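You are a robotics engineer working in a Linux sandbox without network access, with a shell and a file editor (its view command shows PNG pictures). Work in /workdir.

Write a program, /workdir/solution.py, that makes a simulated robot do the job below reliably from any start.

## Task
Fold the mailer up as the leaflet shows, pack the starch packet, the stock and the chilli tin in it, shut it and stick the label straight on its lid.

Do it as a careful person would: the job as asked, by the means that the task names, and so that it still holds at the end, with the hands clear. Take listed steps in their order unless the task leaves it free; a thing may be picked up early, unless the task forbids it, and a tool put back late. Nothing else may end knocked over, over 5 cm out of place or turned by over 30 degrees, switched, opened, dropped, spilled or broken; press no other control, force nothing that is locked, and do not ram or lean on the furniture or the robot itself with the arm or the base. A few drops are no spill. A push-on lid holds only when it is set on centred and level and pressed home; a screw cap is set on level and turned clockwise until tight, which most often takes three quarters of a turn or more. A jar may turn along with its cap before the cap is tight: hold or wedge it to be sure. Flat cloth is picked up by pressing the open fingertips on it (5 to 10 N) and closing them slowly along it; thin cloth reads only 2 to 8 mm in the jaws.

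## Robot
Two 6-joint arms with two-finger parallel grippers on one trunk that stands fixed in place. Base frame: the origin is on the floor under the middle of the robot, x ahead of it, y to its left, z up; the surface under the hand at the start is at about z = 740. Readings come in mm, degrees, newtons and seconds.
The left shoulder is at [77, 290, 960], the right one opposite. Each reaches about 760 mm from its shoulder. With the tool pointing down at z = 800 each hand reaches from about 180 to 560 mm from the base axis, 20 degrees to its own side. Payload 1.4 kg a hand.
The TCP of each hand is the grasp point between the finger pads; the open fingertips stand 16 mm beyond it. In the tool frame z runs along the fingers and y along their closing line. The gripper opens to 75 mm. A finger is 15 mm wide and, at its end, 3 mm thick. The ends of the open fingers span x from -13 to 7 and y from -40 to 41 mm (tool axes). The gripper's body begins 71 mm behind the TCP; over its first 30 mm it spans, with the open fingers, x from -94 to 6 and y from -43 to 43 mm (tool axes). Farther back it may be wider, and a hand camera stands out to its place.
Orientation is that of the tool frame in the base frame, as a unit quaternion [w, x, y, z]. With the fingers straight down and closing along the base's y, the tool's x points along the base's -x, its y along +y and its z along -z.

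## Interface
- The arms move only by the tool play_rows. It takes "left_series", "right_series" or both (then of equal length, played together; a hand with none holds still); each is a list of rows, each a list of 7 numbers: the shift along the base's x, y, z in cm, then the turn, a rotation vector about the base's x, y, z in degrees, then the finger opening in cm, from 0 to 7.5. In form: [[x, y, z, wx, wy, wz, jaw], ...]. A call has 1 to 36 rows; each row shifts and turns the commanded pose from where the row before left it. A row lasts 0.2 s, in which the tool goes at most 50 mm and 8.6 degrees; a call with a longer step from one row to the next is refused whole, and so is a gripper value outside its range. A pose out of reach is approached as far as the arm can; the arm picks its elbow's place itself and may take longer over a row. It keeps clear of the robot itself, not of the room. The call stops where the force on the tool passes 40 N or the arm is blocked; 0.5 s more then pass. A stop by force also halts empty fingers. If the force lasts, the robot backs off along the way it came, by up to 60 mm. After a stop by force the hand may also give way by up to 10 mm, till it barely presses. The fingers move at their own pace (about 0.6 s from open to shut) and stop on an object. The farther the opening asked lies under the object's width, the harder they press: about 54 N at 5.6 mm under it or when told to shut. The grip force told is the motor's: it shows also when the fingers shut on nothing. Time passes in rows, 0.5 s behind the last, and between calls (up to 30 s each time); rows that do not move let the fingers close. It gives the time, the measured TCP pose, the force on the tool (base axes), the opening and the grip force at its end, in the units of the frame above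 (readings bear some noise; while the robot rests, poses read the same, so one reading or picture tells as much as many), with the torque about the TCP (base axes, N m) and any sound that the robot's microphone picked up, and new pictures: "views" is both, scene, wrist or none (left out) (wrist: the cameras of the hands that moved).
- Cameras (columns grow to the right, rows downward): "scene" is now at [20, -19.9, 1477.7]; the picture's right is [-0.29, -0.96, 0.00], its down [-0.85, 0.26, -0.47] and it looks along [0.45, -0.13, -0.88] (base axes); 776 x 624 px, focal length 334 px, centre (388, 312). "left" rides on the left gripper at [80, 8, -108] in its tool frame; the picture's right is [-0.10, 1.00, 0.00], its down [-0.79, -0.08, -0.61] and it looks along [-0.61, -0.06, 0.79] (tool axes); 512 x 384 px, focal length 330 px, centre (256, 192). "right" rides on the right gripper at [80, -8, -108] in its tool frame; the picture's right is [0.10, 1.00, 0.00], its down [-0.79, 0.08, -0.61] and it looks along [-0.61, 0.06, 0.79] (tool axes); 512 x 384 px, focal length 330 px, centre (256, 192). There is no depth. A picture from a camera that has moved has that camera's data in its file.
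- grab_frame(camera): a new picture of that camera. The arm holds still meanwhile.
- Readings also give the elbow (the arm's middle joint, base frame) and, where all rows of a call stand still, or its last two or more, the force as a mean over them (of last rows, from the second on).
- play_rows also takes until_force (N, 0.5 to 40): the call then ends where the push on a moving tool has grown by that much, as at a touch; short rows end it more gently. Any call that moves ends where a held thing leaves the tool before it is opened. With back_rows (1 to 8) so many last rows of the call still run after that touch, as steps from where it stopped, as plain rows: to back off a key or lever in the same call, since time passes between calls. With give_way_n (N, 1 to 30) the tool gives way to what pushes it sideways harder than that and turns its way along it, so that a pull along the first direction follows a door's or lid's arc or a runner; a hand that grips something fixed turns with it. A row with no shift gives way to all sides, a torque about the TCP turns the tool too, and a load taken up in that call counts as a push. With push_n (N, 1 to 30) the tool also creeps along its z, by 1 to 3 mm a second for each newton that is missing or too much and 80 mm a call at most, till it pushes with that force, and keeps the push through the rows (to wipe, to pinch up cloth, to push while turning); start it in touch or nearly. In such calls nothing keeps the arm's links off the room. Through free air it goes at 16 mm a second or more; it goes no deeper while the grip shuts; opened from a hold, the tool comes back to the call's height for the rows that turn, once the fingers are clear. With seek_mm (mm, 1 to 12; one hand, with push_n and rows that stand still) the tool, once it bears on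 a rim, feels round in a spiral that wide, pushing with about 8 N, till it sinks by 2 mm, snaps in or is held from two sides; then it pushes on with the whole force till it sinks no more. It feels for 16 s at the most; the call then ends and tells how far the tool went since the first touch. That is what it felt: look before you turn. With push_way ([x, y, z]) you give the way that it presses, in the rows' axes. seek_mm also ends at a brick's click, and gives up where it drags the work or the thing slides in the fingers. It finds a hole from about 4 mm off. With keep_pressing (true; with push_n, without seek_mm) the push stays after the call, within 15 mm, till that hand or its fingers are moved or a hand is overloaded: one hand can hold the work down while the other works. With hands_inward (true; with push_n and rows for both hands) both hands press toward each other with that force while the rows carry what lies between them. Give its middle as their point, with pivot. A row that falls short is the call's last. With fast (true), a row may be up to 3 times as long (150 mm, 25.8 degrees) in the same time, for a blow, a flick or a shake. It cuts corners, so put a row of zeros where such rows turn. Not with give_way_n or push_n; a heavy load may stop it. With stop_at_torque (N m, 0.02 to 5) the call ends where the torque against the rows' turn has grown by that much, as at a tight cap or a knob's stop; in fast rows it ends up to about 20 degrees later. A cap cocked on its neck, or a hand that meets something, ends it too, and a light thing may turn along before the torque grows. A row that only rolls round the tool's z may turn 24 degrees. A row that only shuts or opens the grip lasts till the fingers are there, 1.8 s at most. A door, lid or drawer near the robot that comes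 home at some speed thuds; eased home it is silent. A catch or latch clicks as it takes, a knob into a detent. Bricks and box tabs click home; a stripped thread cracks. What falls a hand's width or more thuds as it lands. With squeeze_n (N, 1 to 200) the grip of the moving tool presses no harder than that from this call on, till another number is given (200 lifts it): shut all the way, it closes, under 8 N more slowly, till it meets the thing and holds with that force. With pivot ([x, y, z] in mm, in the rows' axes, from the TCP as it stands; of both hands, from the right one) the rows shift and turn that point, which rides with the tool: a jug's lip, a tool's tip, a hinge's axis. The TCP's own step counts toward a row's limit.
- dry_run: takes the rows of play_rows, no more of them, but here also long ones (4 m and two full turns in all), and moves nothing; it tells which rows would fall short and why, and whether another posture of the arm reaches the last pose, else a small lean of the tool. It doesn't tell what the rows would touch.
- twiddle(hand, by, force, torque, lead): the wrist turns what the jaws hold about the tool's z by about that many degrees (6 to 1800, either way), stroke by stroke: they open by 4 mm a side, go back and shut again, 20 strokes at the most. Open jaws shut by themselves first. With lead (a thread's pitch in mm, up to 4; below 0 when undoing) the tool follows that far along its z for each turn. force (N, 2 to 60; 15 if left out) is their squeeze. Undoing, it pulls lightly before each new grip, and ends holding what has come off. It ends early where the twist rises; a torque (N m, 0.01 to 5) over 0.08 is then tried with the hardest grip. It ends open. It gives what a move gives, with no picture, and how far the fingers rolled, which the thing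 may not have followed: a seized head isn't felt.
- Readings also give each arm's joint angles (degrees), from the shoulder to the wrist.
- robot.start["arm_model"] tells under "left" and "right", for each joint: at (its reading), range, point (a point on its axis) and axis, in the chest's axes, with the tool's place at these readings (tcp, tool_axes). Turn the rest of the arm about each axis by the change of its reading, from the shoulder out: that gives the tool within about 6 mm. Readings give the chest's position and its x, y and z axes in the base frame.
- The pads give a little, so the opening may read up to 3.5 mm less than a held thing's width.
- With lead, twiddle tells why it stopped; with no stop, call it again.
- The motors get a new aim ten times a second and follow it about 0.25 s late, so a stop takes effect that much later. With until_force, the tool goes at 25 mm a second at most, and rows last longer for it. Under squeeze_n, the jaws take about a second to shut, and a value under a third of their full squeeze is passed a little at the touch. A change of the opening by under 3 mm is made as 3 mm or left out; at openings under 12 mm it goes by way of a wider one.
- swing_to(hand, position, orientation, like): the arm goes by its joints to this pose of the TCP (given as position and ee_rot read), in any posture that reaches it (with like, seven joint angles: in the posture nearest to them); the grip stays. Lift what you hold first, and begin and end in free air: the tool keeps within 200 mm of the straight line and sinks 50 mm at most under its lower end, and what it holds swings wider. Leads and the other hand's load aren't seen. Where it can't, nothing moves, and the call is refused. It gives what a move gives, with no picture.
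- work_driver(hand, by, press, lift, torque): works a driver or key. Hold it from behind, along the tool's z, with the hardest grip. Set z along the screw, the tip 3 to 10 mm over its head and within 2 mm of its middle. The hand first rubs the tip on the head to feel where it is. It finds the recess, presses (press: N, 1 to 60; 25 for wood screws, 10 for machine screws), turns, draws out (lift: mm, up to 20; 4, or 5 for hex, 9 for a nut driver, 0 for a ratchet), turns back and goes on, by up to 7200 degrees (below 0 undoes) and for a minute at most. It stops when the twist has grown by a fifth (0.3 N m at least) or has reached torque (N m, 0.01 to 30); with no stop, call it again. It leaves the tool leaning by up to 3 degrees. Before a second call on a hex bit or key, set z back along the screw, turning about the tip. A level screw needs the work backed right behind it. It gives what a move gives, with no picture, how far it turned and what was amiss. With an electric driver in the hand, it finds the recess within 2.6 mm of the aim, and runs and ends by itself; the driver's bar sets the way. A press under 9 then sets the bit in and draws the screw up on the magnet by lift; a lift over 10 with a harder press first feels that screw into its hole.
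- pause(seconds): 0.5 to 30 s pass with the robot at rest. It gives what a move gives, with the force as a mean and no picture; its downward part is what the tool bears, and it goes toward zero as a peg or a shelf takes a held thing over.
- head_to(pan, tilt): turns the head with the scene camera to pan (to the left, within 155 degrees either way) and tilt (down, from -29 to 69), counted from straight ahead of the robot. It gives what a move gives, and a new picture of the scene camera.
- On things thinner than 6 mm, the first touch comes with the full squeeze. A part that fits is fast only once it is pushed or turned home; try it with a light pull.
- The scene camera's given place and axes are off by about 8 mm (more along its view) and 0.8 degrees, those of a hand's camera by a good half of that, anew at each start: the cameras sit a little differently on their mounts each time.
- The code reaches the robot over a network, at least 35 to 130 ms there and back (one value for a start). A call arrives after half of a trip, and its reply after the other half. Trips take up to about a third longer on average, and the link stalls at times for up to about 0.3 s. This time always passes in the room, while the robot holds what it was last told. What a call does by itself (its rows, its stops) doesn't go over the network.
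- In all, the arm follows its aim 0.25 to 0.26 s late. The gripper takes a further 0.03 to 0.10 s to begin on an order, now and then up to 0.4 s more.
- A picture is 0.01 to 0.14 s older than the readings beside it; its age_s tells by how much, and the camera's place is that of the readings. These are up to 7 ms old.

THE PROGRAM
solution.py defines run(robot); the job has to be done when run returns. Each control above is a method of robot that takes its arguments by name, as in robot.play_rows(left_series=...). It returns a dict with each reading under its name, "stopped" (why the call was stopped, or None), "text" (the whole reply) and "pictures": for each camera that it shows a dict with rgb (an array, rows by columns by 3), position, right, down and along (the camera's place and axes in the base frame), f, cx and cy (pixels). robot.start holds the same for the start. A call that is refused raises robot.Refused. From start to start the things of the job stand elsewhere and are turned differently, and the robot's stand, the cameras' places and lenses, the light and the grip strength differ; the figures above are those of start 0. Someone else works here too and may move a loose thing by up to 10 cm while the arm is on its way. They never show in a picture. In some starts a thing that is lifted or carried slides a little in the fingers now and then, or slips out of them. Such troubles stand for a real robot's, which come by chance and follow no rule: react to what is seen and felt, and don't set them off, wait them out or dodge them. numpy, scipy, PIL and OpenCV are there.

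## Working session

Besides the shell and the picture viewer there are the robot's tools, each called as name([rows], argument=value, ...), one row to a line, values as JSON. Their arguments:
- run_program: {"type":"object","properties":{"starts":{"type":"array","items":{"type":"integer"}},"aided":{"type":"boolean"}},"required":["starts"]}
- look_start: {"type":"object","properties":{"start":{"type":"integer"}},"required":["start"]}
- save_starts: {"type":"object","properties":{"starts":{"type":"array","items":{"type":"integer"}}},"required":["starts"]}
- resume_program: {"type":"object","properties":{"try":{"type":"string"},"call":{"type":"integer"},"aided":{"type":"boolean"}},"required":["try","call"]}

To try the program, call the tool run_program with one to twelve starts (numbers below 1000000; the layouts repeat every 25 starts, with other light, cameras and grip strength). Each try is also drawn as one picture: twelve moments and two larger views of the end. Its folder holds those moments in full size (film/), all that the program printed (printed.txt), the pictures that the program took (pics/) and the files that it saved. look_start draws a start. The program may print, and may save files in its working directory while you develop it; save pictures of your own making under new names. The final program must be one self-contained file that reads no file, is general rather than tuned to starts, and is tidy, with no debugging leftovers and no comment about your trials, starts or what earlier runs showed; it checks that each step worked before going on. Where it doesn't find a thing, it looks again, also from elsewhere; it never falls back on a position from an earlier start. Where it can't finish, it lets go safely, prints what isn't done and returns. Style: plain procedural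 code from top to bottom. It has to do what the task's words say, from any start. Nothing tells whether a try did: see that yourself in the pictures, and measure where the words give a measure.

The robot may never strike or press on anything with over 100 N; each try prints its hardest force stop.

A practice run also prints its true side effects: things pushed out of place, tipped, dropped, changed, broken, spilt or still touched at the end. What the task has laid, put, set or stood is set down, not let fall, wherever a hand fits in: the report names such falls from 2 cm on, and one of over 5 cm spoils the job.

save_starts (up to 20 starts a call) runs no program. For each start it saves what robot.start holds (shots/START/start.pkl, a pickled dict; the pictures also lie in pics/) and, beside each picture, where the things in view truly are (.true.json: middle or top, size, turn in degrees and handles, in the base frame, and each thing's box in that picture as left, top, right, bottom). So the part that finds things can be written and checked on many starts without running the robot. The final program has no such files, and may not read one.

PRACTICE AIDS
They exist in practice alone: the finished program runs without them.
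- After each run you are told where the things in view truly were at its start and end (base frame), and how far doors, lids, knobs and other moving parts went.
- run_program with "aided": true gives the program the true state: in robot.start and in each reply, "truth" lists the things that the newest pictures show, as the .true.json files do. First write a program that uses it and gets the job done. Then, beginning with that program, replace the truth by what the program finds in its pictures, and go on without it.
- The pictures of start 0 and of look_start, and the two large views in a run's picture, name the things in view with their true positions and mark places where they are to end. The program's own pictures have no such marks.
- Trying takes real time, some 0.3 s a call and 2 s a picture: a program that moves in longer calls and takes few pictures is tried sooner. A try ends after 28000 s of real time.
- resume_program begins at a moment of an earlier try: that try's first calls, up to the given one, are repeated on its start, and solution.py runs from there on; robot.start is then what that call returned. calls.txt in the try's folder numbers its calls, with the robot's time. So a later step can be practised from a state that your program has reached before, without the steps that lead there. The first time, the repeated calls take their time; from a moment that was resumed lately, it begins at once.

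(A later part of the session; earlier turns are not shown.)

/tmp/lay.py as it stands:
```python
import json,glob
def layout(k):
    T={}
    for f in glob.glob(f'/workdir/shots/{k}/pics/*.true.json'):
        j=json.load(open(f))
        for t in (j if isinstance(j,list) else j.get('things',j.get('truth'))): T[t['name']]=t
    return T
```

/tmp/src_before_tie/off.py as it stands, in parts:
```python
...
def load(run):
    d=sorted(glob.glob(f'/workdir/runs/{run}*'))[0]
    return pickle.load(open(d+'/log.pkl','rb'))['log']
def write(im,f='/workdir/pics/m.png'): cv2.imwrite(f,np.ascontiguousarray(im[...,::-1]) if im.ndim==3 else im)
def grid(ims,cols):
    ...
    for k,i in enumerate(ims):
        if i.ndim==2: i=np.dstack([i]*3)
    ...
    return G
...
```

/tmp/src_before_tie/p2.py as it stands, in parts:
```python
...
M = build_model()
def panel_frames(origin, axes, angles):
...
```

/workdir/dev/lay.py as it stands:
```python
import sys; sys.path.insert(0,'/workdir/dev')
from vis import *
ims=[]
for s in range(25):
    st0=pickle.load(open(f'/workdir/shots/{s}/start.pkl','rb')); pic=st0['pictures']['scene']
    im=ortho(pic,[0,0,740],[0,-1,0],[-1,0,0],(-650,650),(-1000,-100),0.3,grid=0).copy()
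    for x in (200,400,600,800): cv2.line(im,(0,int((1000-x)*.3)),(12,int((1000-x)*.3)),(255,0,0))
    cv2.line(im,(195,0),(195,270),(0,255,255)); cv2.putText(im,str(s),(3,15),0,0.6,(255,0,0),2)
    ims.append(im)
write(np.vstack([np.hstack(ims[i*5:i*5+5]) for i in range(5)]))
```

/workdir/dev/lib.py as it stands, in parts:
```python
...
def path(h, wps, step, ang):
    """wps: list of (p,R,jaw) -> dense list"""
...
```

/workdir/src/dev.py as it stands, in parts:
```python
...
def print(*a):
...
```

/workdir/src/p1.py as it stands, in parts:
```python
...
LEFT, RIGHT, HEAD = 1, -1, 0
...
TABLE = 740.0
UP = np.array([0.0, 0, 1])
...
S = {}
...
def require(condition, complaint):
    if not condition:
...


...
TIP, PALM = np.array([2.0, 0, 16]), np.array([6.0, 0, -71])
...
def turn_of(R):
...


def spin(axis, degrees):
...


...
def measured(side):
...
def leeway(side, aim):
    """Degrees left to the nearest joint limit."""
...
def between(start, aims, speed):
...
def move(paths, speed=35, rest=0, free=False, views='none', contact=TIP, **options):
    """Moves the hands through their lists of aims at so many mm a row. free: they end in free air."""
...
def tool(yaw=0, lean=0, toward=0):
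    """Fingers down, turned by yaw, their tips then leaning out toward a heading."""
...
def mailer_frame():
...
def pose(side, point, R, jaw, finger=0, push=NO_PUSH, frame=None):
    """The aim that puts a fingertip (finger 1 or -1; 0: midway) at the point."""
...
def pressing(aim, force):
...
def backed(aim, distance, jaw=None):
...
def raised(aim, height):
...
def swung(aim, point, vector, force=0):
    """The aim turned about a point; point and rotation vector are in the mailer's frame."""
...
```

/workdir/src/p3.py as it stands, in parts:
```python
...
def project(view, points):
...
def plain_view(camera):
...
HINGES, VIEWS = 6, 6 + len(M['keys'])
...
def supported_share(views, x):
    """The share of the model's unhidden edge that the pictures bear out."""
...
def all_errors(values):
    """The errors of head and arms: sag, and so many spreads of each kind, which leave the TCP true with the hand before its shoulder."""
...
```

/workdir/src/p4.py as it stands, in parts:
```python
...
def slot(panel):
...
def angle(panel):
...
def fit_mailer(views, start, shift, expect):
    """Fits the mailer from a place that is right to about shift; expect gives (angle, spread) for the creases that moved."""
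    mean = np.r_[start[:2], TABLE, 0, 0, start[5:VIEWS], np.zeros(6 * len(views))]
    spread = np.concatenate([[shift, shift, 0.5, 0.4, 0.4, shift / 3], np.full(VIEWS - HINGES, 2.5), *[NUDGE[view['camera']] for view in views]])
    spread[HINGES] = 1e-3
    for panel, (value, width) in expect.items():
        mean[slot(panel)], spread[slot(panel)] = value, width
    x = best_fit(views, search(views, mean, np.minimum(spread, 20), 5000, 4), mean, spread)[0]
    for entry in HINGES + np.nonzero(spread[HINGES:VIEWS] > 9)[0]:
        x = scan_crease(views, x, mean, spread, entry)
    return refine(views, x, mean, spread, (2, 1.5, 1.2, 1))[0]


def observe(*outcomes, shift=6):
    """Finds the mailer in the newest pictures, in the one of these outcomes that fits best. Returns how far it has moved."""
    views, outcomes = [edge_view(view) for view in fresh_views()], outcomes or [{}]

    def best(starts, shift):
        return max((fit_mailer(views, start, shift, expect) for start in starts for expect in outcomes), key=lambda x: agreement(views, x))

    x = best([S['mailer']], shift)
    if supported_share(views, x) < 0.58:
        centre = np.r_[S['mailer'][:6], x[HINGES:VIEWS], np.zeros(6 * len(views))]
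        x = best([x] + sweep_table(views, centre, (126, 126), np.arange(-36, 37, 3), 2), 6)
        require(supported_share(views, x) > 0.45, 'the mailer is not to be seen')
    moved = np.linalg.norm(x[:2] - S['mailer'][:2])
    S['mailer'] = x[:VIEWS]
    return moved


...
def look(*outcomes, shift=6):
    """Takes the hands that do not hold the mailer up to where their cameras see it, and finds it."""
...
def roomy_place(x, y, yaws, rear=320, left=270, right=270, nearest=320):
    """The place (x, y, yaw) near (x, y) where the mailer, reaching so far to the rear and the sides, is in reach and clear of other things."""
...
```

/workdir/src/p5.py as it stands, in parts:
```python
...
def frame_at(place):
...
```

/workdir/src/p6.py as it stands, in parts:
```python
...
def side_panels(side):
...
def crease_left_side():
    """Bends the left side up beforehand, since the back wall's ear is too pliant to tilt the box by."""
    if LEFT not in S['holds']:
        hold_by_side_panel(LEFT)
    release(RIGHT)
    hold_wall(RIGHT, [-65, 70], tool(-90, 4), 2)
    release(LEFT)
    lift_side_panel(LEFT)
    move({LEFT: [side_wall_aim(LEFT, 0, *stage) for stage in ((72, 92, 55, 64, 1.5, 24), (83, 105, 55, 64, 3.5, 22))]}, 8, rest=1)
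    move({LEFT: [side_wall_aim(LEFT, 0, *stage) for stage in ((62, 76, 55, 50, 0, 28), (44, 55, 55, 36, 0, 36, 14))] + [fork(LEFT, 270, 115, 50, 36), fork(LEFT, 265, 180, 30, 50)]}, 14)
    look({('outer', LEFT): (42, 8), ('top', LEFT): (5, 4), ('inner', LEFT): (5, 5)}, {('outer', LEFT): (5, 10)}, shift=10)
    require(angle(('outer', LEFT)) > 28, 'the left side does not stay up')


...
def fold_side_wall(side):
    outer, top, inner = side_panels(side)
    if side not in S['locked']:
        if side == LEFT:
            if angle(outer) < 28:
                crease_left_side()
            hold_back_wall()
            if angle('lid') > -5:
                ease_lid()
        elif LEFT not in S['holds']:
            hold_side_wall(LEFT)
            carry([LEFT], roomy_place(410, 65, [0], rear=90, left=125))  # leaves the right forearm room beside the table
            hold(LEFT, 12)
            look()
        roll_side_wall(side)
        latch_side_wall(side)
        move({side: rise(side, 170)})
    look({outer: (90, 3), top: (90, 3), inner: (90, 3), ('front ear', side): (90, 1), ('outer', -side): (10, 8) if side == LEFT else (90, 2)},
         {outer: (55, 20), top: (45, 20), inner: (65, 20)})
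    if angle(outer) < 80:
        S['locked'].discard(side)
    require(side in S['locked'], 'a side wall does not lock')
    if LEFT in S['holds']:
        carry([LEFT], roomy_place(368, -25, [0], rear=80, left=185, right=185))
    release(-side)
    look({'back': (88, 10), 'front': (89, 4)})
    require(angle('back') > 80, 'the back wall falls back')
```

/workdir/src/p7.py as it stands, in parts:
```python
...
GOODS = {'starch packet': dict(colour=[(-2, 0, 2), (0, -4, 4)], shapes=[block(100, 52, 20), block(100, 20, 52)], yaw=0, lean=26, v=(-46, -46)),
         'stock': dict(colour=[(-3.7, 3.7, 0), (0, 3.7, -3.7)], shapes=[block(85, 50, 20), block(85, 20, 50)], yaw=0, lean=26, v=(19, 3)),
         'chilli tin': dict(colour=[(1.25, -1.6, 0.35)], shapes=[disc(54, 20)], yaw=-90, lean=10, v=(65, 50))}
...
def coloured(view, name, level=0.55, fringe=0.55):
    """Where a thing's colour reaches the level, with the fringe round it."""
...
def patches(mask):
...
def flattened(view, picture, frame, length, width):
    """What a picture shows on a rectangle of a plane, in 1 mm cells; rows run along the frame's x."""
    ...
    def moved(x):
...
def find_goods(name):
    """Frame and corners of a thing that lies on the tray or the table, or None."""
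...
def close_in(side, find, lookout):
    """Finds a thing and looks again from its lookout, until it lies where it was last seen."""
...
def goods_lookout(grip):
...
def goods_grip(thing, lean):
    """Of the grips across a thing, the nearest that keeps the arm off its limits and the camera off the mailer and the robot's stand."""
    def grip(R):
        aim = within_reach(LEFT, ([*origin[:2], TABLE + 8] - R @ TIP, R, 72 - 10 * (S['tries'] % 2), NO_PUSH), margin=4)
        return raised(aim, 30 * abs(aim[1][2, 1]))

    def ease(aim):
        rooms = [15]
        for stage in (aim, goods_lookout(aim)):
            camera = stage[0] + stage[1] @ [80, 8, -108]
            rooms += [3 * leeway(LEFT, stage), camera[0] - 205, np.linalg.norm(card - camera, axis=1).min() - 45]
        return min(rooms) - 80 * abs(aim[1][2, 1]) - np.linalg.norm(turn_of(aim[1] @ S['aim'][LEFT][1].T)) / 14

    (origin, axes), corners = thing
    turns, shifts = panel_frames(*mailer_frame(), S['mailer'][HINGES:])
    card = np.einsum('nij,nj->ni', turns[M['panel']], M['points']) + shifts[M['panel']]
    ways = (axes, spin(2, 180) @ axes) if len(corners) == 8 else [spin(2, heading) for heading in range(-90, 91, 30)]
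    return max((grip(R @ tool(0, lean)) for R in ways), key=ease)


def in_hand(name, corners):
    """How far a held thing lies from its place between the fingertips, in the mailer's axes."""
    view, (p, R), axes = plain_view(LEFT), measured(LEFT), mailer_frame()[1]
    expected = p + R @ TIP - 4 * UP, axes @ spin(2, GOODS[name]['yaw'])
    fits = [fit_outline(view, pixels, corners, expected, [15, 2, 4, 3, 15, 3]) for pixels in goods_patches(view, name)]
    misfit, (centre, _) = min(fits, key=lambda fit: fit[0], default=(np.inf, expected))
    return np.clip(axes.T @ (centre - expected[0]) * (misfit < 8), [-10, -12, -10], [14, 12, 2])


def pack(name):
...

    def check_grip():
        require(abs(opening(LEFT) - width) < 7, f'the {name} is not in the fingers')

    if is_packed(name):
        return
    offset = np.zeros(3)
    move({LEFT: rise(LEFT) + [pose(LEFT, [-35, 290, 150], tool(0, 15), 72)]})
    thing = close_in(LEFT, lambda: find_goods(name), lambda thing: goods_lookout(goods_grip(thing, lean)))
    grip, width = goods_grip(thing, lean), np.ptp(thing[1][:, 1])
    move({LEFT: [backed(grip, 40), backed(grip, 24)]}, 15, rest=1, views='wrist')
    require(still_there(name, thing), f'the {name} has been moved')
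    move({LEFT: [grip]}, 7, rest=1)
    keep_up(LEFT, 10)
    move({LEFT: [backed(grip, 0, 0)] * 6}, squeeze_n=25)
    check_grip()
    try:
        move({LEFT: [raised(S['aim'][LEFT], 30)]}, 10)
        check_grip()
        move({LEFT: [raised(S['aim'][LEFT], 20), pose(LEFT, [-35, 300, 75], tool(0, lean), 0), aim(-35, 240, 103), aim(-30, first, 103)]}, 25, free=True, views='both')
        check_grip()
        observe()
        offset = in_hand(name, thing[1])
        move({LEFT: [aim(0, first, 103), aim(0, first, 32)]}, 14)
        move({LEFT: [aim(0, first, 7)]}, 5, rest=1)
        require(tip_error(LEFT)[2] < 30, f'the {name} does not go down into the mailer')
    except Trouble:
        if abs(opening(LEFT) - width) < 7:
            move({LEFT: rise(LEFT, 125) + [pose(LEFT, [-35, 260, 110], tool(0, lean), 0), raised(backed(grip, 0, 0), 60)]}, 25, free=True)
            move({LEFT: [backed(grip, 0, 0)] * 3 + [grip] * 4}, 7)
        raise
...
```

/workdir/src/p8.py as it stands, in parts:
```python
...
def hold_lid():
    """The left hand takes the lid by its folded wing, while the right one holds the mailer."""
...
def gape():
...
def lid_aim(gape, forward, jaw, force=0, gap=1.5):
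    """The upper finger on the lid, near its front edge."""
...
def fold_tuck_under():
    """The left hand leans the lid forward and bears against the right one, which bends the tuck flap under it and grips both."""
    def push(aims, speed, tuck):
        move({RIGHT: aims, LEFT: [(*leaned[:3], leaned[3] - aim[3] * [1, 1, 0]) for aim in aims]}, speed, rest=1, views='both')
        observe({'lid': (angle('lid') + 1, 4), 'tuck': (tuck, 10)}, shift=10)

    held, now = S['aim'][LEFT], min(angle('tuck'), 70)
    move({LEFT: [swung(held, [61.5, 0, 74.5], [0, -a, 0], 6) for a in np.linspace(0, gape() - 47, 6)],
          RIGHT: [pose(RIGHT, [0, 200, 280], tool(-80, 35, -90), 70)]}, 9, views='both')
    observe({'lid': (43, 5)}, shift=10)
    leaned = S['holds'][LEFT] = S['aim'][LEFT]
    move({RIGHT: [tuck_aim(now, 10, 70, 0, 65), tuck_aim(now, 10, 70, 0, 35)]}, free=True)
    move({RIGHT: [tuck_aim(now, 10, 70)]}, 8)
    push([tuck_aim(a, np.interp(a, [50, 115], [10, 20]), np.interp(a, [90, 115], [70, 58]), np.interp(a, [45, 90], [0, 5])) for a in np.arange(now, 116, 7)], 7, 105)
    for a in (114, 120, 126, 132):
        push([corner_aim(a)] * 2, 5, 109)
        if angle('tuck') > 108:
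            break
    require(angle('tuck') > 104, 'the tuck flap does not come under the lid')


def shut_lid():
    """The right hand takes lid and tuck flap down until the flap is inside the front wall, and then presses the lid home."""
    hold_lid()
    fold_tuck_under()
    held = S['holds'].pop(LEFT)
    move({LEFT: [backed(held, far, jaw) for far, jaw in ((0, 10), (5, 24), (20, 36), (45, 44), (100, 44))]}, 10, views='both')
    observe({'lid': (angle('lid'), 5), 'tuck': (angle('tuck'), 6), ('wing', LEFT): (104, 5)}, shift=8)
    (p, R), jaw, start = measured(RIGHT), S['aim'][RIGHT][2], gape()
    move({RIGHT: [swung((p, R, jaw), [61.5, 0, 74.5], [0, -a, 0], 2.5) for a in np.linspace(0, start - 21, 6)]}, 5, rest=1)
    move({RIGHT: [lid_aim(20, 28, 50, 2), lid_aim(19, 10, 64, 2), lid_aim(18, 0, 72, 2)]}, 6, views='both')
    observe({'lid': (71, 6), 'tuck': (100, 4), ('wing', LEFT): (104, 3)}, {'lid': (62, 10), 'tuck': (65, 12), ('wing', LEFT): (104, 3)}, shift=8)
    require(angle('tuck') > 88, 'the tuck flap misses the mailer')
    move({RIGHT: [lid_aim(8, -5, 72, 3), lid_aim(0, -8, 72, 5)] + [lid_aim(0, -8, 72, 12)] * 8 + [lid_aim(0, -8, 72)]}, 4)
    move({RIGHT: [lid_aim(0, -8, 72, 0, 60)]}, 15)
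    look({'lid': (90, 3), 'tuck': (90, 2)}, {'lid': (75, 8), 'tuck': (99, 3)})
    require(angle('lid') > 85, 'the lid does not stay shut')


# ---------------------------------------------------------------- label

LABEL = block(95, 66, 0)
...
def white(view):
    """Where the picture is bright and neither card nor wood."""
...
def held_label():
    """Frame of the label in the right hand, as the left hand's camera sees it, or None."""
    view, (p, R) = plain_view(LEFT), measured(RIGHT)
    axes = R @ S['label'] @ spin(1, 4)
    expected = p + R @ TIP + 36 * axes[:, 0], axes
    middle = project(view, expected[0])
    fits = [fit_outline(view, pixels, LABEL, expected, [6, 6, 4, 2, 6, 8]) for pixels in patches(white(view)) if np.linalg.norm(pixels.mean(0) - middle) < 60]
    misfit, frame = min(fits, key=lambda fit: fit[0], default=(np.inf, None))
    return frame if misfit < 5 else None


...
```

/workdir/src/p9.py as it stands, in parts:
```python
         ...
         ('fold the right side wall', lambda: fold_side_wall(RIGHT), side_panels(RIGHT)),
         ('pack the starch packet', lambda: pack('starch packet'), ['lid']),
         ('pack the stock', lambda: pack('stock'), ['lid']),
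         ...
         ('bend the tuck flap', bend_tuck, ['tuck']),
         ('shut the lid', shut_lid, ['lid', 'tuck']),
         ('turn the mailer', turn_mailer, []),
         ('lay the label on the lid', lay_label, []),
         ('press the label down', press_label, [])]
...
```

```bash
cd /workdir && for s in 200 201 202 203 204 205 206 207 208 209 210 211; do echo "$s $(grep -A1 -B3 'crease_left_side/lift_side_panel:1105' runs/095_start$s/dbg.txt | grep 1105 | sed -E 's/.* R\[/R[/' | tr '\n' '|' | cut -c1-260)  $(grep 'see q' runs/095_start$s/dbg.txt | sed -n 8p | cut -c1-45)"; done; G=xx; sed -n '/#136/,/#156/p' runs/095_start209/dbg.txt | grep -E "110[58]|1110|1121" | cut -c1-170;  grep -B7 -A3 "held back" runs/095_start205/dbg.txt | cut -c1-190; python3 - <<'EOF'
import sys; sys.path.insert(0,'/workdir/src')
from off import *
for e in load('095_start206'):
    if e['n'] in (286,287,295,296): print(e['n'],np.array(e['r']['right_joint angles']),np.array(e['r']['right_position']),np.array(e['r']['right_wrist_force']))
EOF
```

```text
200 R[-64 -81 60]e[-1 -3 2]F[0 2 8]w2.4 M[-4 -19 1]t31 LO=-12 LT=-5 LI=-4 RO=31|     see q=0.34 at [ 388. -113.   -1.] err[ 1.6
201 R[-63 -84 56]e[1 -2 -2]F[1 1 7]w2.2 M[-2 -16 0]t31 LO=-10 LT=-4 LI=-3 RO=31|     see q=0.66 at [399.   4.  -2.] err[ 0.4 -2
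202 R[-65 -82 58]e[-1 -1 0]F[1 2 9]w2.2 M[-2 -16 1]t31 LO=-12 LT=-4 LI=-4 RO=31|     see q=0.63 at [394. -17.  -0.] err[ 0.5 -1
203 R[-63 -82 54]e[0 -2 -4]F[1 2 6]w2.0 M[-3 -18 1]t31 LO=-12 LT=-5 LI=-4 RO=31|     see q=0.60 at [406.  23.   4.] err[ 0.9  1
204 R[-65 -82 57]e[-1 -2 -2]F[1 2 8]w2.2 M[-3 -17 1]t31 LO=-13 LT=-5 LI=-4 RO=31|     see q=0.48 at [381. -85.  -1.] err[-2.5 -1
205 R[-64 -81 59]e[1 -1 1]F[1 1 9]w2.1 M[-2 -18 1]t31 LO=-12 LT=-5 LI=-4 RO=31|     see q=0.64 at [ 393. -128.   -1.] err[-1.1
206 R[-62 -83 54]e[0 -1 -4]F[1 3 6]w2.2 M[-4 -16 1]t31 LO=-12 LT=-4 LI=-4 RO=31|     see q=0.68 at [388.  13.  -0.] err[ 2.1 -0
207 R[-63 -83 56]e[-1 -3 -2]F[3 3 5]w2.2 M[-4 -17 1]t31 LO=-13 LT=-5 LI=-4 RO=31|     see q=0.57 at [391.   2.  -1.] err[ 0.3 -1
208 R[-65 -82 56]e[-1 -1 -3]F[1 3 3]w1.9 M[-3 -16 1]t31 LO=-11 LT=-4 LI=-4 RO=31|     see q=0.65 at [361.  26.  -4.] err[-0.5 -0
209 R[-59 -80 44]e[-17 -6 -15]F[4 4 -1]w2.2 M[-24 -23 0]t7 FW=88 RO=7|R[-59 -78 41]e[-18 -10 -17]F[3 4 -2]w2.2 M[-25 -30 0]t9 RO=10|R[-63 -82 56]e[1 -2 -3]F[2 4 6]w2.2 M[-3 -17 0]t31 LO=-13 LT=-5 LI=-4 RO=31|     see q=0.72 at [396.   8.  -2.] err[ 0.4  0
210 R[-67 -81 57]e[-3 2 -1]F[2 3 6]w2.1 M[-3 -14 1]t28 LO=-6 RO=28|     see q=0.24 at [393.   2.  -1.] err[2.  0.9
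211 R[-65 -84 55]e[1 -3 -3]F[2 4 5]w2.1 M[-1 -16 1]t31 LO=-11 LT=-4 LI=-3 RO=31|     see q=0.38 at [386. -41.  -2.] err[-2.5 -0
#149 crease_left_side/lift_side_panel:1105 L[-31 198 152]e[-2 -1 -2]F[0 0 -1]w46 R[-63 -82 56]e[1 -2 -3]F[2 4 6]w2.2 M[-3 -17 0]t31 LO=-13 LT=-5 LI=-4 RO=31
#151 crease_left_side/lift_side_panel:1108 L[27 235 120]e[0 2 0]F[2 1 -1]w64 M[-4 -17 1]t31 LO=-2
#152 crease_left_side/lift_side_panel:1110 L[22 188 70]e[-2 2 0]F[0 1 1]w64 R[-63 -71 40]e[-1 -1 -2]F[-3 -4 16]w2.2 M[-3 0 0] LO=60 LT=5 LI=4 RO=14
#153 fold_side_wall/crease_left_side:1121 L[16 131 78]e[-7 -4 2]F[0 2 3]w64 M[-3 0 0] LFE=90 LO=90
   see q=0.71 at [ 418. -124.    5.] err[ 0.7 -0.2  0.6] RO-10 0.8s
#155 fold_side_wall/roll_side_wall:1140 L[18 288 98]e[0 0 -1]F[0 -1 2]w40 M[-1 0 -1]
#156 fold_side_wall/roll_side_wall:1141 L[21 182 75]e[2 -1 2]F[0 1 -2]w64 M[-1 0 -1] LO=65
#157 fold_side_wall/roll_side_wall:1142 L[20 126 75]e[1 0 1]F[-1 6 2]w64 M[-1 0 -1] LO=85 LT=16 LI=14 LW=-3
#158 fold_side_wall/roll_side_wall:1144 L[20 116 73]e[0 5 3]F[-3 5 9]w61 M[-1 0 -1] LO=87 LT=70.9
#159 fold_side_wall/roll_side_wall:1146 L[20 112 78]e[0 16 15]F[-6 7 11]w57 M[-1 0 -1] LT=79.1
#160 fold_side_wall/roll_side_wall:1147 L[24 102 47]e[4 11 20]F[2 -1 4]w50 M[-1 0 -1] LO=90 LT=99.2 LI=38
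   TROUBLE fold the left side wall: a hand is held back
#161 recover/withdraw:787 L[-14 99 93]e[0 0 -1]F[2 -2 -1]w50 M[-1 0 -1] LO=80 LT=65.1 LI=24
#162 recover/withdraw:789 L[-13 99 156]e[1 0 0]F[0 1 -1]w50 M[-1 0 -1] LT=51
#163 recover/hold_on:746 R[30 -111 29]e[-7 -1 -9]F[-1 0 13]w2.1 M[-1 0 -1]
286 [-28.4  14.6   0.  163.9 -48.6  61.6  69.9] [ 376.2 -340.1  832.1] [-2.1  0.5  0.9]
287 [-29.3  13.    0.  164.9 -48.4  60.3  69.3] [ 371.9 -339.5  836.9] [-0.5  0.7  1.9]
295 [-30.3  14.    0.  163.8 -47.6  59.7  68.3] [ 373.6 -345.2  834.5] [-2.1 -0.5  2.1]
296 [-32.   11.2   0.  165.4 -45.7  58.5  66.6] [ 363.  -346.4  837.6] [ 1.9 -0.1 -1.5]
```

```bash
cd /workdir && cat > /tmp/h3.py <<'EOF'
import sys; sys.path.insert(0,'/workdir/src')
from off import *
ims=[]
for d in sorted(glob.glob(f'/workdir/runs/{sys.argv[1]}_*')):
    P=pickle.load(open(d+'/log.pkl','rb')); L=P['log']; g=P['gauge']
    for i,e in enumerate(L):
        if 'observe' in e and e['where'].startswith('lay_label') and e['observe']['S']['label'] is not None:
            S.update(e['observe']['S']); S['reply']=e['r']; S['mailer']=e['observe']['x']
            view,(p,R)=plain_view(LEFT),measured(RIGHT); im=view['rgb'].copy(); A=mailer_frame()[1]
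            axes = R @ S['label'] @ spin(1, 4); ex=p + R @ TIP + 36 * axes[:, 0], axes
            for c in patches(white(view)): cv2.polylines(im,[c],True,(255,255,0),1)
            def draw(f,col): cv2.polylines(im,[cv2.convexHull(project(view,f[0]+LABEL@f[1].T).astype(np.int32))],True,col,1)
            draw(ex,(0,0,255)); f=held_label()
            hd=lambda a: np.degrees(np.arctan2(*(A.T@a[:,0])[1::-1])).round(1)
            s=f"{d[-3:]} nom {hd(axes)} "
            if f: draw(f,(255,0,0)); s+=f"fit {hd(f[1])} {axes.T@(f[0]-ex[0])} {turn_of(axes.T@f[1])} true"
            for x in L[i:i+9]:
                T={t['name']:t for t in x['r'].get('truth',[])}
                if 'mailer' in T: m=T['mailer']['yaw']
                if 'label' in T: s+=f" {T['label']['yaw']-m:.0f}/{T['label']['tilt']}"
            print(s)
            cv2.putText(im,d[-3:],(2,375),0,.6,(255,0,255),2); ims.append(im[90:,100:450])
write(grid(ims,4))
EOF
python3 /tmp/h3.py 095
```

```text
202 nom 0.0 fit -3.0 [-5.1 -1.6 -2.9] [-1.6  2.2 -2.4] true -1/38 2/41 2/4 2/4 2/3 2/2 2/2 2/2 2/2
203 nom 0.5 fit -0.7 [-10.5  -2.3  -4.7] [-1.1  2.3 -0.9] true -1/43 0/44 0/5 0/5 0/8 0/2 0/2 0/2 0/2
204 nom 1.0 fit -7.7 [-6.5 -5.9 -6.3] [-1.1  1.9 -6.2] true -3/46 5/45 5/4 5/4 5/3 5/2 5/2 5/2 5/2
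205 nom -0.4 fit -1.8 [-5.6 -2.1 -6. ] [-1.2  2.8 -1.1] true 0/38 1/38 1/4 1/4 1/2 1/2 1/2 1/2 1/2
206 nom 0.3 fit -1.0 [-2.6 -2.1 -4.7] [-0.9  3.6 -1. ] true 0/38 1/38 1/2 1/2 1/1 1/2 1/2 1/2 1/2
207 nom -0.4 fit -2.2 [-4.7 -4.3 -5.3] [-1.1  2.7 -1.3] true -1/43 1/41 1/2 1/2 1/2 1/2 1/2 1/2 1/2
209 nom -0.6 fit -2.6 [-3.6 -0.2 -4.1] [-1.3  3.4 -1.5] true -1/40 2/39 2/2 2/2 2/4 2/2 2/2 2/2 2/2
```

View /workdir/pics/m.png

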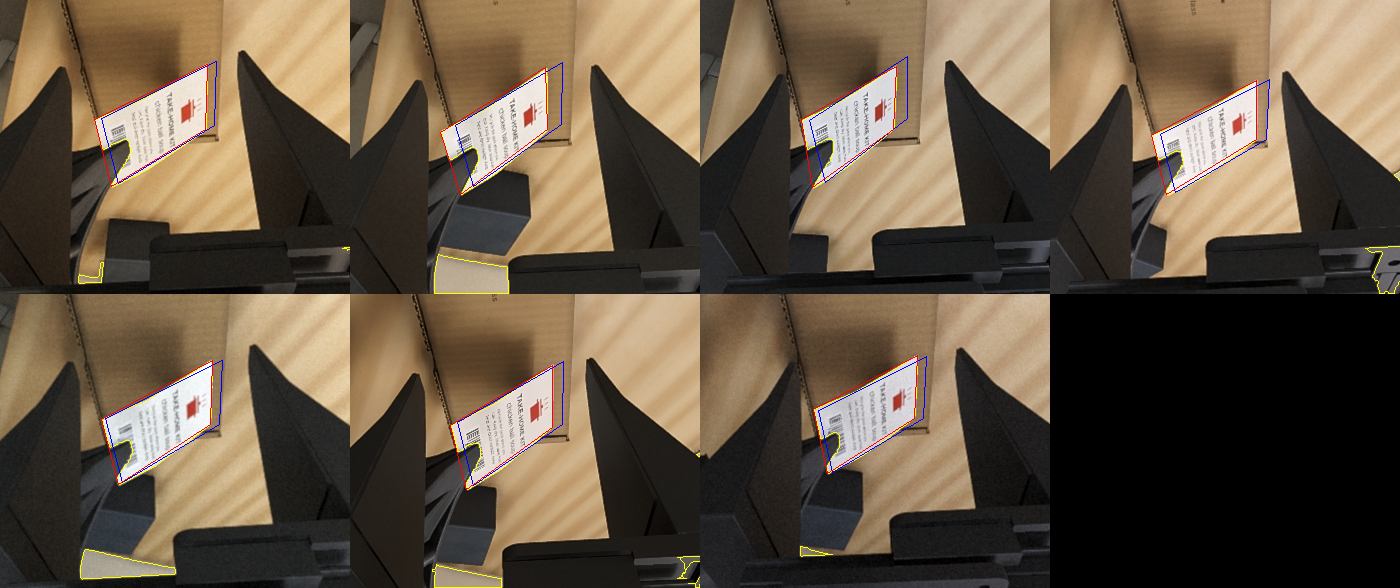

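```bash
cd /workdir && cat > /tmp/e.py <<'EOF'
import sys; sys.path.insert(0,'/tmp'); from sub import *
sub('p8',"axes = R @ S['label'] @ spin(1, 4)\n    expected = p + R @ TIP + 36 * axes[:, 0], axes","axes = R @ S['label'] @ spin(1, 8)\n    expected = p + R @ TIP + 31 * axes[:, 0], axes")
sub('p8',"[6, 6, 4, 2, 6, 8]","[6, 6, 4, 4, 5, 4]")
# lid
between('p8',"def shut_lid():","# ---------------------------------------------------------------- label",'''def tuck_lid_in():
    """The right hand takes lid and tuck flap down until the flap is inside the front wall."""
    hold_lid()
    fold_tuck_under()
    held = S['holds'].pop(LEFT)
    move({LEFT: [backed(held, far, jaw) for far, jaw in ((0, 10), (5, 24), (20, 36), (45, 44), (100, 44))]}, 10, views='both')
    observe({'lid': (angle('lid'), 5), 'tuck': (angle('tuck'), 6), ('wing', LEFT): (104, 5)}, shift=8, in_hand=True)
    (p, R), jaw, start = measured(RIGHT), S['aim'][RIGHT][2], gape()
    move({RIGHT: [swung((p, R, jaw), [61.5, 0, 74.5], [0, -a, 0], 2.5) for a in np.linspace(0, start - 21, 6)]}, 5, rest=1)
    move({RIGHT: [lid_aim(20, 28, 50, 2), lid_aim(19, 10, 64, 2), lid_aim(18, 0, 72, 2)]}, 6)


def press_lid():
    if S['tries']:
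        move({RIGHT: [lid_aim(gape(), 0, 72, 0, 60)]}, free=True)
        move({RIGHT: [lid_aim(gape(), 0, 72)]}, 10)
    move({RIGHT: [lid_aim(8, -5, 72, 3), lid_aim(0, -8, 72, 5)] + [lid_aim(0, -8, 72, 12)] * 8 + [lid_aim(0, -8, 72)]}, 4)
    move({RIGHT: [lid_aim(0, -8, 72, 0, 60)]}, 15)
    look({'lid': (90, 3), 'tuck': (90, 2)}, {'lid': (75, 8), 'tuck': (99, 3)}, {'lid': (55, 10), 'tuck': (65, 10)})
    require(angle('lid') > 85, 'the lid does not stay shut')


''')
sub('p8',"observe({'lid': (angle('lid') + 1, 4), 'tuck': (tuck, 10)}, shift=10)","observe({'lid': (angle('lid') + 1, 4), 'tuck': (tuck, 10)}, shift=10, in_hand=True)")
sub('p8',"observe({'lid': (43, 5)}, shift=10)","observe({'lid': (43, 5)}, shift=10, in_hand=True)")
sub('p9',"         ('shut the lid', shut_lid, ['lid', 'tuck']),","         ('tuck the lid in', tuck_lid_in, ['lid', 'tuck']),\n         ('press the lid home', press_lid, ['lid']),")
sub('p4','''def observe(*outcomes, shift=6):
    """Finds the mailer in the newest pictures, in the one of these outcomes that fits best. Returns how far it has moved."""''','''def observe(*outcomes, shift=6, in_hand=False):
    """Finds the mailer in the newest pictures, in the one of these outcomes that fits best. Returns how far it has moved."""''')
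sub('p4',"    if supported_share(views, x) < 0.58:","    if not in_hand and supported_share(views, x) < 0.58:")
sub('p4',"""    for panel, (value, width) in expect.items():""","""    fixed = {panel: (90, 1) for side in S['locked'] for panel in ['front', 'back', ('front ear', side), ('back ear', side)] + side_panels(side)}
    for panel, (value, width) in {**fixed, **expect}.items():""")
sub('p6',"look({('outer', LEFT): (42, 8), ('top', LEFT): (5, 4), ('inner', LEFT): (5, 5)}, {('outer', LEFT): (5, 10)}, shift=10)","look({('outer', LEFT): (42, 8), ('top', LEFT): (5, 4), ('inner', LEFT): (5, 5), ('outer', RIGHT): (14, 5)}, {('outer', LEFT): (5, 10)}, shift=10)")
sub('p6',"roomy_place(368, -25, [0], rear=80, left=185, right=185)","roomy_place(368, -25, [0], rear=80, left=245, right=185)")
# goods
sub('p7','''keeps the arm off its limits and the camera off the mailer and the robot's stand."""''','''keeps the arm off its limits and the camera off the mailer, the robot's stand and the table's side."""''')
sub('p7',"rooms += [3 * leeway(LEFT, stage), camera[0] - 205, np.linalg.norm(card - camera, axis=1).min() - 45]","rooms += [3 * leeway(LEFT, stage), camera[0] - 205, np.linalg.norm(card - camera, axis=1).min() - 45, (origin[1] + 60 - camera[1]) / 4]")
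sub('p7','''def in_hand(name, corners):''','''def make_room(name, grip):
    """Slides a thing away from a neighbour that lies where a finger is to come down. Returns whether it did."""
    view, top = plain_view(LEFT), raised(backed(grip, 0, 0), 16)
    others, across = sum(coloured(view, other) for other in GOODS if other != name), grip[1][:, 1]
    axes = np.array([np.cross(across, UP), across, UP]).T
    for away in (across, -across):
        if flattened(view, others, (top[0] + top[1] @ TIP - grip[2] / 2 * away, axes), 30, 12).sum() > 30:
            there = top[0] + 22 * away, *top[1:]
            move({LEFT: [raised(top, 30)]}, free=True)
            move({LEFT: [top, pressing(top, 4), (*there[:3], 2.5 * away - 4 * UP), (*there[:3], 2.5 * away - 4 * UP), there]}, 5)
            return True
    return False


def in_hand(name, corners):''')
sub('p7',"""    thing = close_in(LEFT, lambda: find_goods(name), lambda thing: goods_lookout(goods_grip(thing, lean)))
    grip, width = goods_grip(thing, lean), np.ptp(thing[1][:, 1])
""","""    for _ in range(3):
        thing = close_in(LEFT, lambda: find_goods(name), lambda thing: goods_lookout(goods_grip(thing, lean)))
        grip, width = goods_grip(thing, lean), np.ptp(thing[1][:, 1])
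        if not make_room(name, grip):
            break
""")
sub('p7',"def in_hand(name, corners):","def grip_offset(name, corners):")
sub('p7',"offset = in_hand(name, thing[1])","offset = grip_offset(name, thing[1])")
EOF
python3 /tmp/e.py; python3 /tmp/h3.py 095
cat > /tmp/t3.py <<'EOF'
import sys; sys.path.insert(0,'/workdir/src'); sys.path.insert(0,'/tmp')
from off import *
from lay import *
rooms=pickle.load(open('/tmp/rooms.pkl','rb'))
for d in glob.glob('/workdir/runs/095_*'):
    k=int(d[-3:])%25
    if k not in rooms: rooms[k]=pickle.load(open(d+'/log.pkl','rb'))['S']['room']
pickle.dump(rooms,open('/tmp/rooms.pkl','wb'))
S.update(errors=all_errors(np.zeros(45)),mailer=np.zeros(VIEWS),tries=0,aim={})
S['mailer'][[0,1,2]]=368,-25,TABLE
for k in M['keys'][1:]:
    n=k if isinstance(k,str) else k[0]
    S['mailer'][slot(k)]={'lid':-10,'tuck':0,'wing':0}.get(n,90)
for k in range(25):
    T=layout(k); S['mailer'][:2]=368,-25
    if k in rooms: S['room']=rooms[k]; S['mailer'][:2]=roomy_place(368,-25,[0],rear=80,left=245,right=185)[:2]
    a=pose(LEFT,[-30,-46,103],tool(0,26),0); b=pose(LEFT,[8,-46,7],tool(0,26),0); c=pose(LEFT,[8,50,7],tool(-90,10,-90),0)
    s=f"{k:2d} {S['mailer'][:2].astype(int)} "+','.join(f"{np.degrees(np.arccos(-x[1][2,2])):.0f}/{leeway(LEFT,x):.0f}" for x in (a,b,c))
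    S['aim'][LEFT]=pose(LEFT,[240,395,240],tool(0),72,frame=frame_at([0,0,0]))
    turns, shifts = panel_frames(*mailer_frame(), S['mailer'][HINGES:]); card = np.einsum('nij,nj->ni', turns[M['panel']], M['points']) + shifts[M['panel']]
    for n in GOODS:
        c=np.array(T[n]['centre']); h=T[n]['yaw']+180 if n!='chilli tin' else 0
        th=((np.array([*c[:2],TABLE+4]),spin(2,h)),GOODS[n]['shapes'][0])
        g=goods_grip(th,GOODS[n]['lean']); lo=goods_lookout(g); R=g[1]
        cl=[np.linalg.norm(card-(x[0]+x[1]@[80,8,-108]),axis=1).min() for x in (g,lo)]
        s+=f" | hd{np.degrees(np.arctan2(-R[1,0],-R[0,0])):4.0f} tl{np.degrees(np.arcsin(R[2,1])):3.0f} lw{leeway(LEFT,g):3.0f},{leeway(LEFT,lo):3.0f} cl{min(cl):4.0f}"
    print(s)
EOF
python3 /tmp/t3.py
```

```text
202 nom 0.0 fit -3.1 [-5.  -1.6 -2.9] [-1.8  2.4 -2.5] true -1/38 2/41 2/4 2/4 2/3 2/2 2/2 2/2 2/2
203 nom 0.5 fit -0.9 [-10.4  -2.4  -4.8] [-1.4  2.4 -1.1] true -1/43 0/44 0/5 0/5 0/8 0/2 0/2 0/2 0/2
204 nom 1.0 fit -7.9 [-6.5 -5.8 -6.3] [-1.2  2.1 -6.3] true -3/46 5/45 5/4 5/4 5/3 5/2 5/2 5/2 5/2
205 nom -0.4 fit -1.3 [-5.5 -2.2 -6.1] [-1.4  2.7 -0.7] true 0/38 1/38 1/4 1/4 1/2 1/2 1/2 1/2 1/2
206 nom 0.3 fit -1.1 [-2.6 -2.  -4.7] [-1.   3.7 -1. ] true 0/38 1/38 1/2 1/2 1/1 1/2 1/2 1/2 1/2
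207 nom -0.4 fit -2.4 [-4.7 -4.3 -5.3] [-1.3  2.9 -1.4] true -1/43 1/41 1/2 1/2 1/2 1/2 1/2 1/2 1/2
209 nom -0.6 fit -2.7 [-3.6 -0.1 -4. ] [-1.5  3.5 -1.6] true -1/40 2/39 2/2 2/2 2/4 2/2 2/2 2/2 2/2
 0 [ 380 -110] 32/8,31/8,10/22 | hd -79 tl  0 lw 36, 36 cl 328 | hd -79 tl  0 lw 44, 35 cl 314 | hd  90 tl  0 lw  7, -6 cl 148
 1 [370 -25] 26/40,26/42,10/49 | hd 103 tl  0 lw 33, 24 cl 137 | hd 103 tl  0 lw 31, 21 cl 178 | hd  60 tl  0 lw 46, 41 cl 254
 2 [370 -25] 26/40,26/42,10/49 | hd  83 tl  0 lw 35, 27 cl  25 | hd  83 tl  0 lw 11,  8 cl  98 | hd  30 tl  0 lw 58, 50 cl 215
 3 [370 -25] 26/40,26/42,10/49 | hd  88 tl  0 lw 52, 44 cl 163 | hd  88 tl  0 lw 25, 24 cl 173 | hd  30 tl  0 lw 61, 51 cl 350
 4 [360 -55] 26/32,26/33,10/45 | hd  75 tl  0 lw 35, 26 cl  45 | hd  75 tl  0 lw 33, 23 cl  42 | hd  30 tl  0 lw 46, 39 cl 220
 5 [ 385 -110] 33/8,32/8,10/20 | hd -69 tl  0 lw 48, 48 cl 316 | hd -69 tl  0 lw 52, 44 cl 328 | hd  60 tl  0 lw 37, 28 cl 149
 6 [370 -25] 26/40,26/42,10/49 | hd  82 tl  0 lw 49, 41 cl 105 | hd  82 tl  0 lw 19, 17 cl 124 | hd  30 tl  0 lw 61, 52 cl 291
 7 [370 -25] 26/40,26/42,10/49 | hd 100 tl  0 lw 25, 15 cl  67 | hd 100 tl  0 lw 25, 17 cl 105 | hd  60 tl  0 lw 38, 35 cl 202
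 8 [370 -25] 26/40,26/42,10/49 | hd  89 tl  0 lw 46, 38 cl 150 | hd  89 tl  0 lw 43, 35 cl 111 | hd  90 tl  0 lw 34, 33 cl 233
 9 [370 -25] 26/40,26/42,10/49 | hd  72 tl  0 lw 54, 53 cl 150 | hd  72 tl  0 lw 55, 44 cl  85 | hd  60 tl  0 lw 48, 42 cl 272
10 [370 -25] 26/40,26/42,10/49 | hd  82 tl  0 lw 39, 31 cl  38 | hd  82 tl  0 lw 12,  9 cl  97 | hd  30 tl  0 lw 59, 50 cl 228
11 [370 -30] 26/39,26/40,10/48 | hd  91 tl  0 lw 22, 12 cl  82 | hd -89 tl  0 lw 21, 13 cl 306 | hd  90 tl  0 lw 26, 23 cl 142
12 [370 -25] 26/40,26/42,10/49 | hd 111 tl  0 lw 31, 22 cl 172 | hd 111 tl  0 lw 30, 22 cl 209 | hd  90 tl  0 lw 39, 38 cl 234
13 [370 -25] 26/40,26/42,10/49 | hd  89 tl  0 lw 35, 34 cl 193 | hd  93 tl -9 lw  9,  9 cl 223 | hd  30 tl  0 lw 53, 49 cl 344
14 [370 -25] 26/40,26/42,10/49 | hd  85 tl  0 lw 56, 46 cl 169 | hd  85 tl  0 lw 27, 28 cl 171 | hd  30 tl  0 lw 61, 53 cl 359
15 [368 -25] 26/40,26/42,10/49 | hd 112 tl  0 lw 15,  8 cl 119 | hd 112 tl  0 lw 17,  9 cl 191 | hd  30 tl  0 lw 48, 41 cl 259
16 [370 -25] 26/40,26/42,10/49 | hd  88 tl  0 lw 28, 20 cl  19 | hd  88 tl  0 lw 28, 18 cl  73 | hd  30 tl  0 lw 45, 39 cl 217
17 [368 -25] 26/40,26/42,10/49 | hd  88 tl  0 lw 43, 33 cl 105 | hd  88 tl  0 lw 39, 32 cl  90 | hd  60 tl  0 lw 41, 36 cl 241
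18 [368 -25] 26/40,26/42,10/49 | hd  98 tl  0 lw 23, 14 cl  48 | hd  98 tl  0 lw 23, 12 cl 120 | hd  30 tl  0 lw 47, 40 cl 232
19 [370 -25] 26/40,26/42,10/49 | hd 105 tl  0 lw 33, 26 cl 173 | hd 105 tl  0 lw 11,  9 cl 223 | hd  30 tl  0 lw 57, 48 cl 329
20 [370 -25] 26/40,26/42,10/49 | hd  80 tl  0 lw 44, 34 cl 112 | hd  80 tl  0 lw 40, 32 cl  34 | hd  90 tl  0 lw 33, 35 cl 182
21 [370 -25] 26/40,26/42,10/49 | hd  86 tl  0 lw 57, 49 cl 176 | hd  86 tl  0 lw 51, 40 cl 149 | hd  90 tl  0 lw 47, 45 cl 251
22 [368 -25] 26/40,26/42,10/49 | hd -82 tl  0 lw 26, 17 cl 311 | hd  98 tl  0 lw 18, 11 cl  89 | hd  60 tl  0 lw 40, 39 cl 156
23 [370 -25] 26/40,26/42,10/49 | hd  90 tl  0 lw 47, 39 cl 139 | hd  90 tl  0 lw 37, 30 cl 144 | hd  60 tl  0 lw 50, 44 cl 274
24 [370 -25] 26/40,26/42,10/49 | hd  89 tl  0 lw 38, 29 cl  74 | hd  89 tl  0 lw 32, 23 cl 101 | hd  30 tl  0 lw 49, 41 cl 274
```

```bash
cd /workdir && cat > /tmp/r1.py <<'EOF'
import sys; sys.path.insert(0,'/workdir/src'); sys.path.insert(0,'/tmp')
from off import *
from lay import *
ims=[]
for k in range(25):
    P=pickle.load(open(f'/workdir/shots/{k}/start.pkl','rb'))
    if k not in (0,1,2,4,5,10,11,16,20,22,7,18): continue
    ds=[d for d in sorted(glob.glob('/workdir/runs/0[789]*_start*')) if int(d.split('start')[1])%25==k and os.path.exists(d+'/log.pkl')]
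    v=None
    for d in ds[::-1]:
        Q=pickle.load(open(d+'/log.pkl','rb')); es=[e for e in Q['log'] if e['call']=='head_to']
        if es: S.update(reply=es[0]['r'],errors=np.zeros((3,15))); v=plain_view(HEAD); break
    if v is None: S.update(reply=P,errors=np.zeros((3,15))); v=plain_view(HEAD)
    im=v['rgb'].copy(); T=layout(k)
    for n in ('starch packet','stock'):
        c=np.array(T[n]['centre']); w=spin(2,T[n]['yaw'])[:,0]
        for z in (740,824): cv2.circle(im,tuple(project(v,np.r_[(c-146*w)[:2],z]).astype(int)),3,(255,0,255) if z==740 else (0,255,255),-1)
    im=im[90:390,20:400].copy(); cv2.putText(im,str(k),(2,20),0,.7,(255,0,255),2); ims.append(im)
write(grid(ims,4))
EOF
python3 /tmp/r1.py
```

```text
(no output)
```

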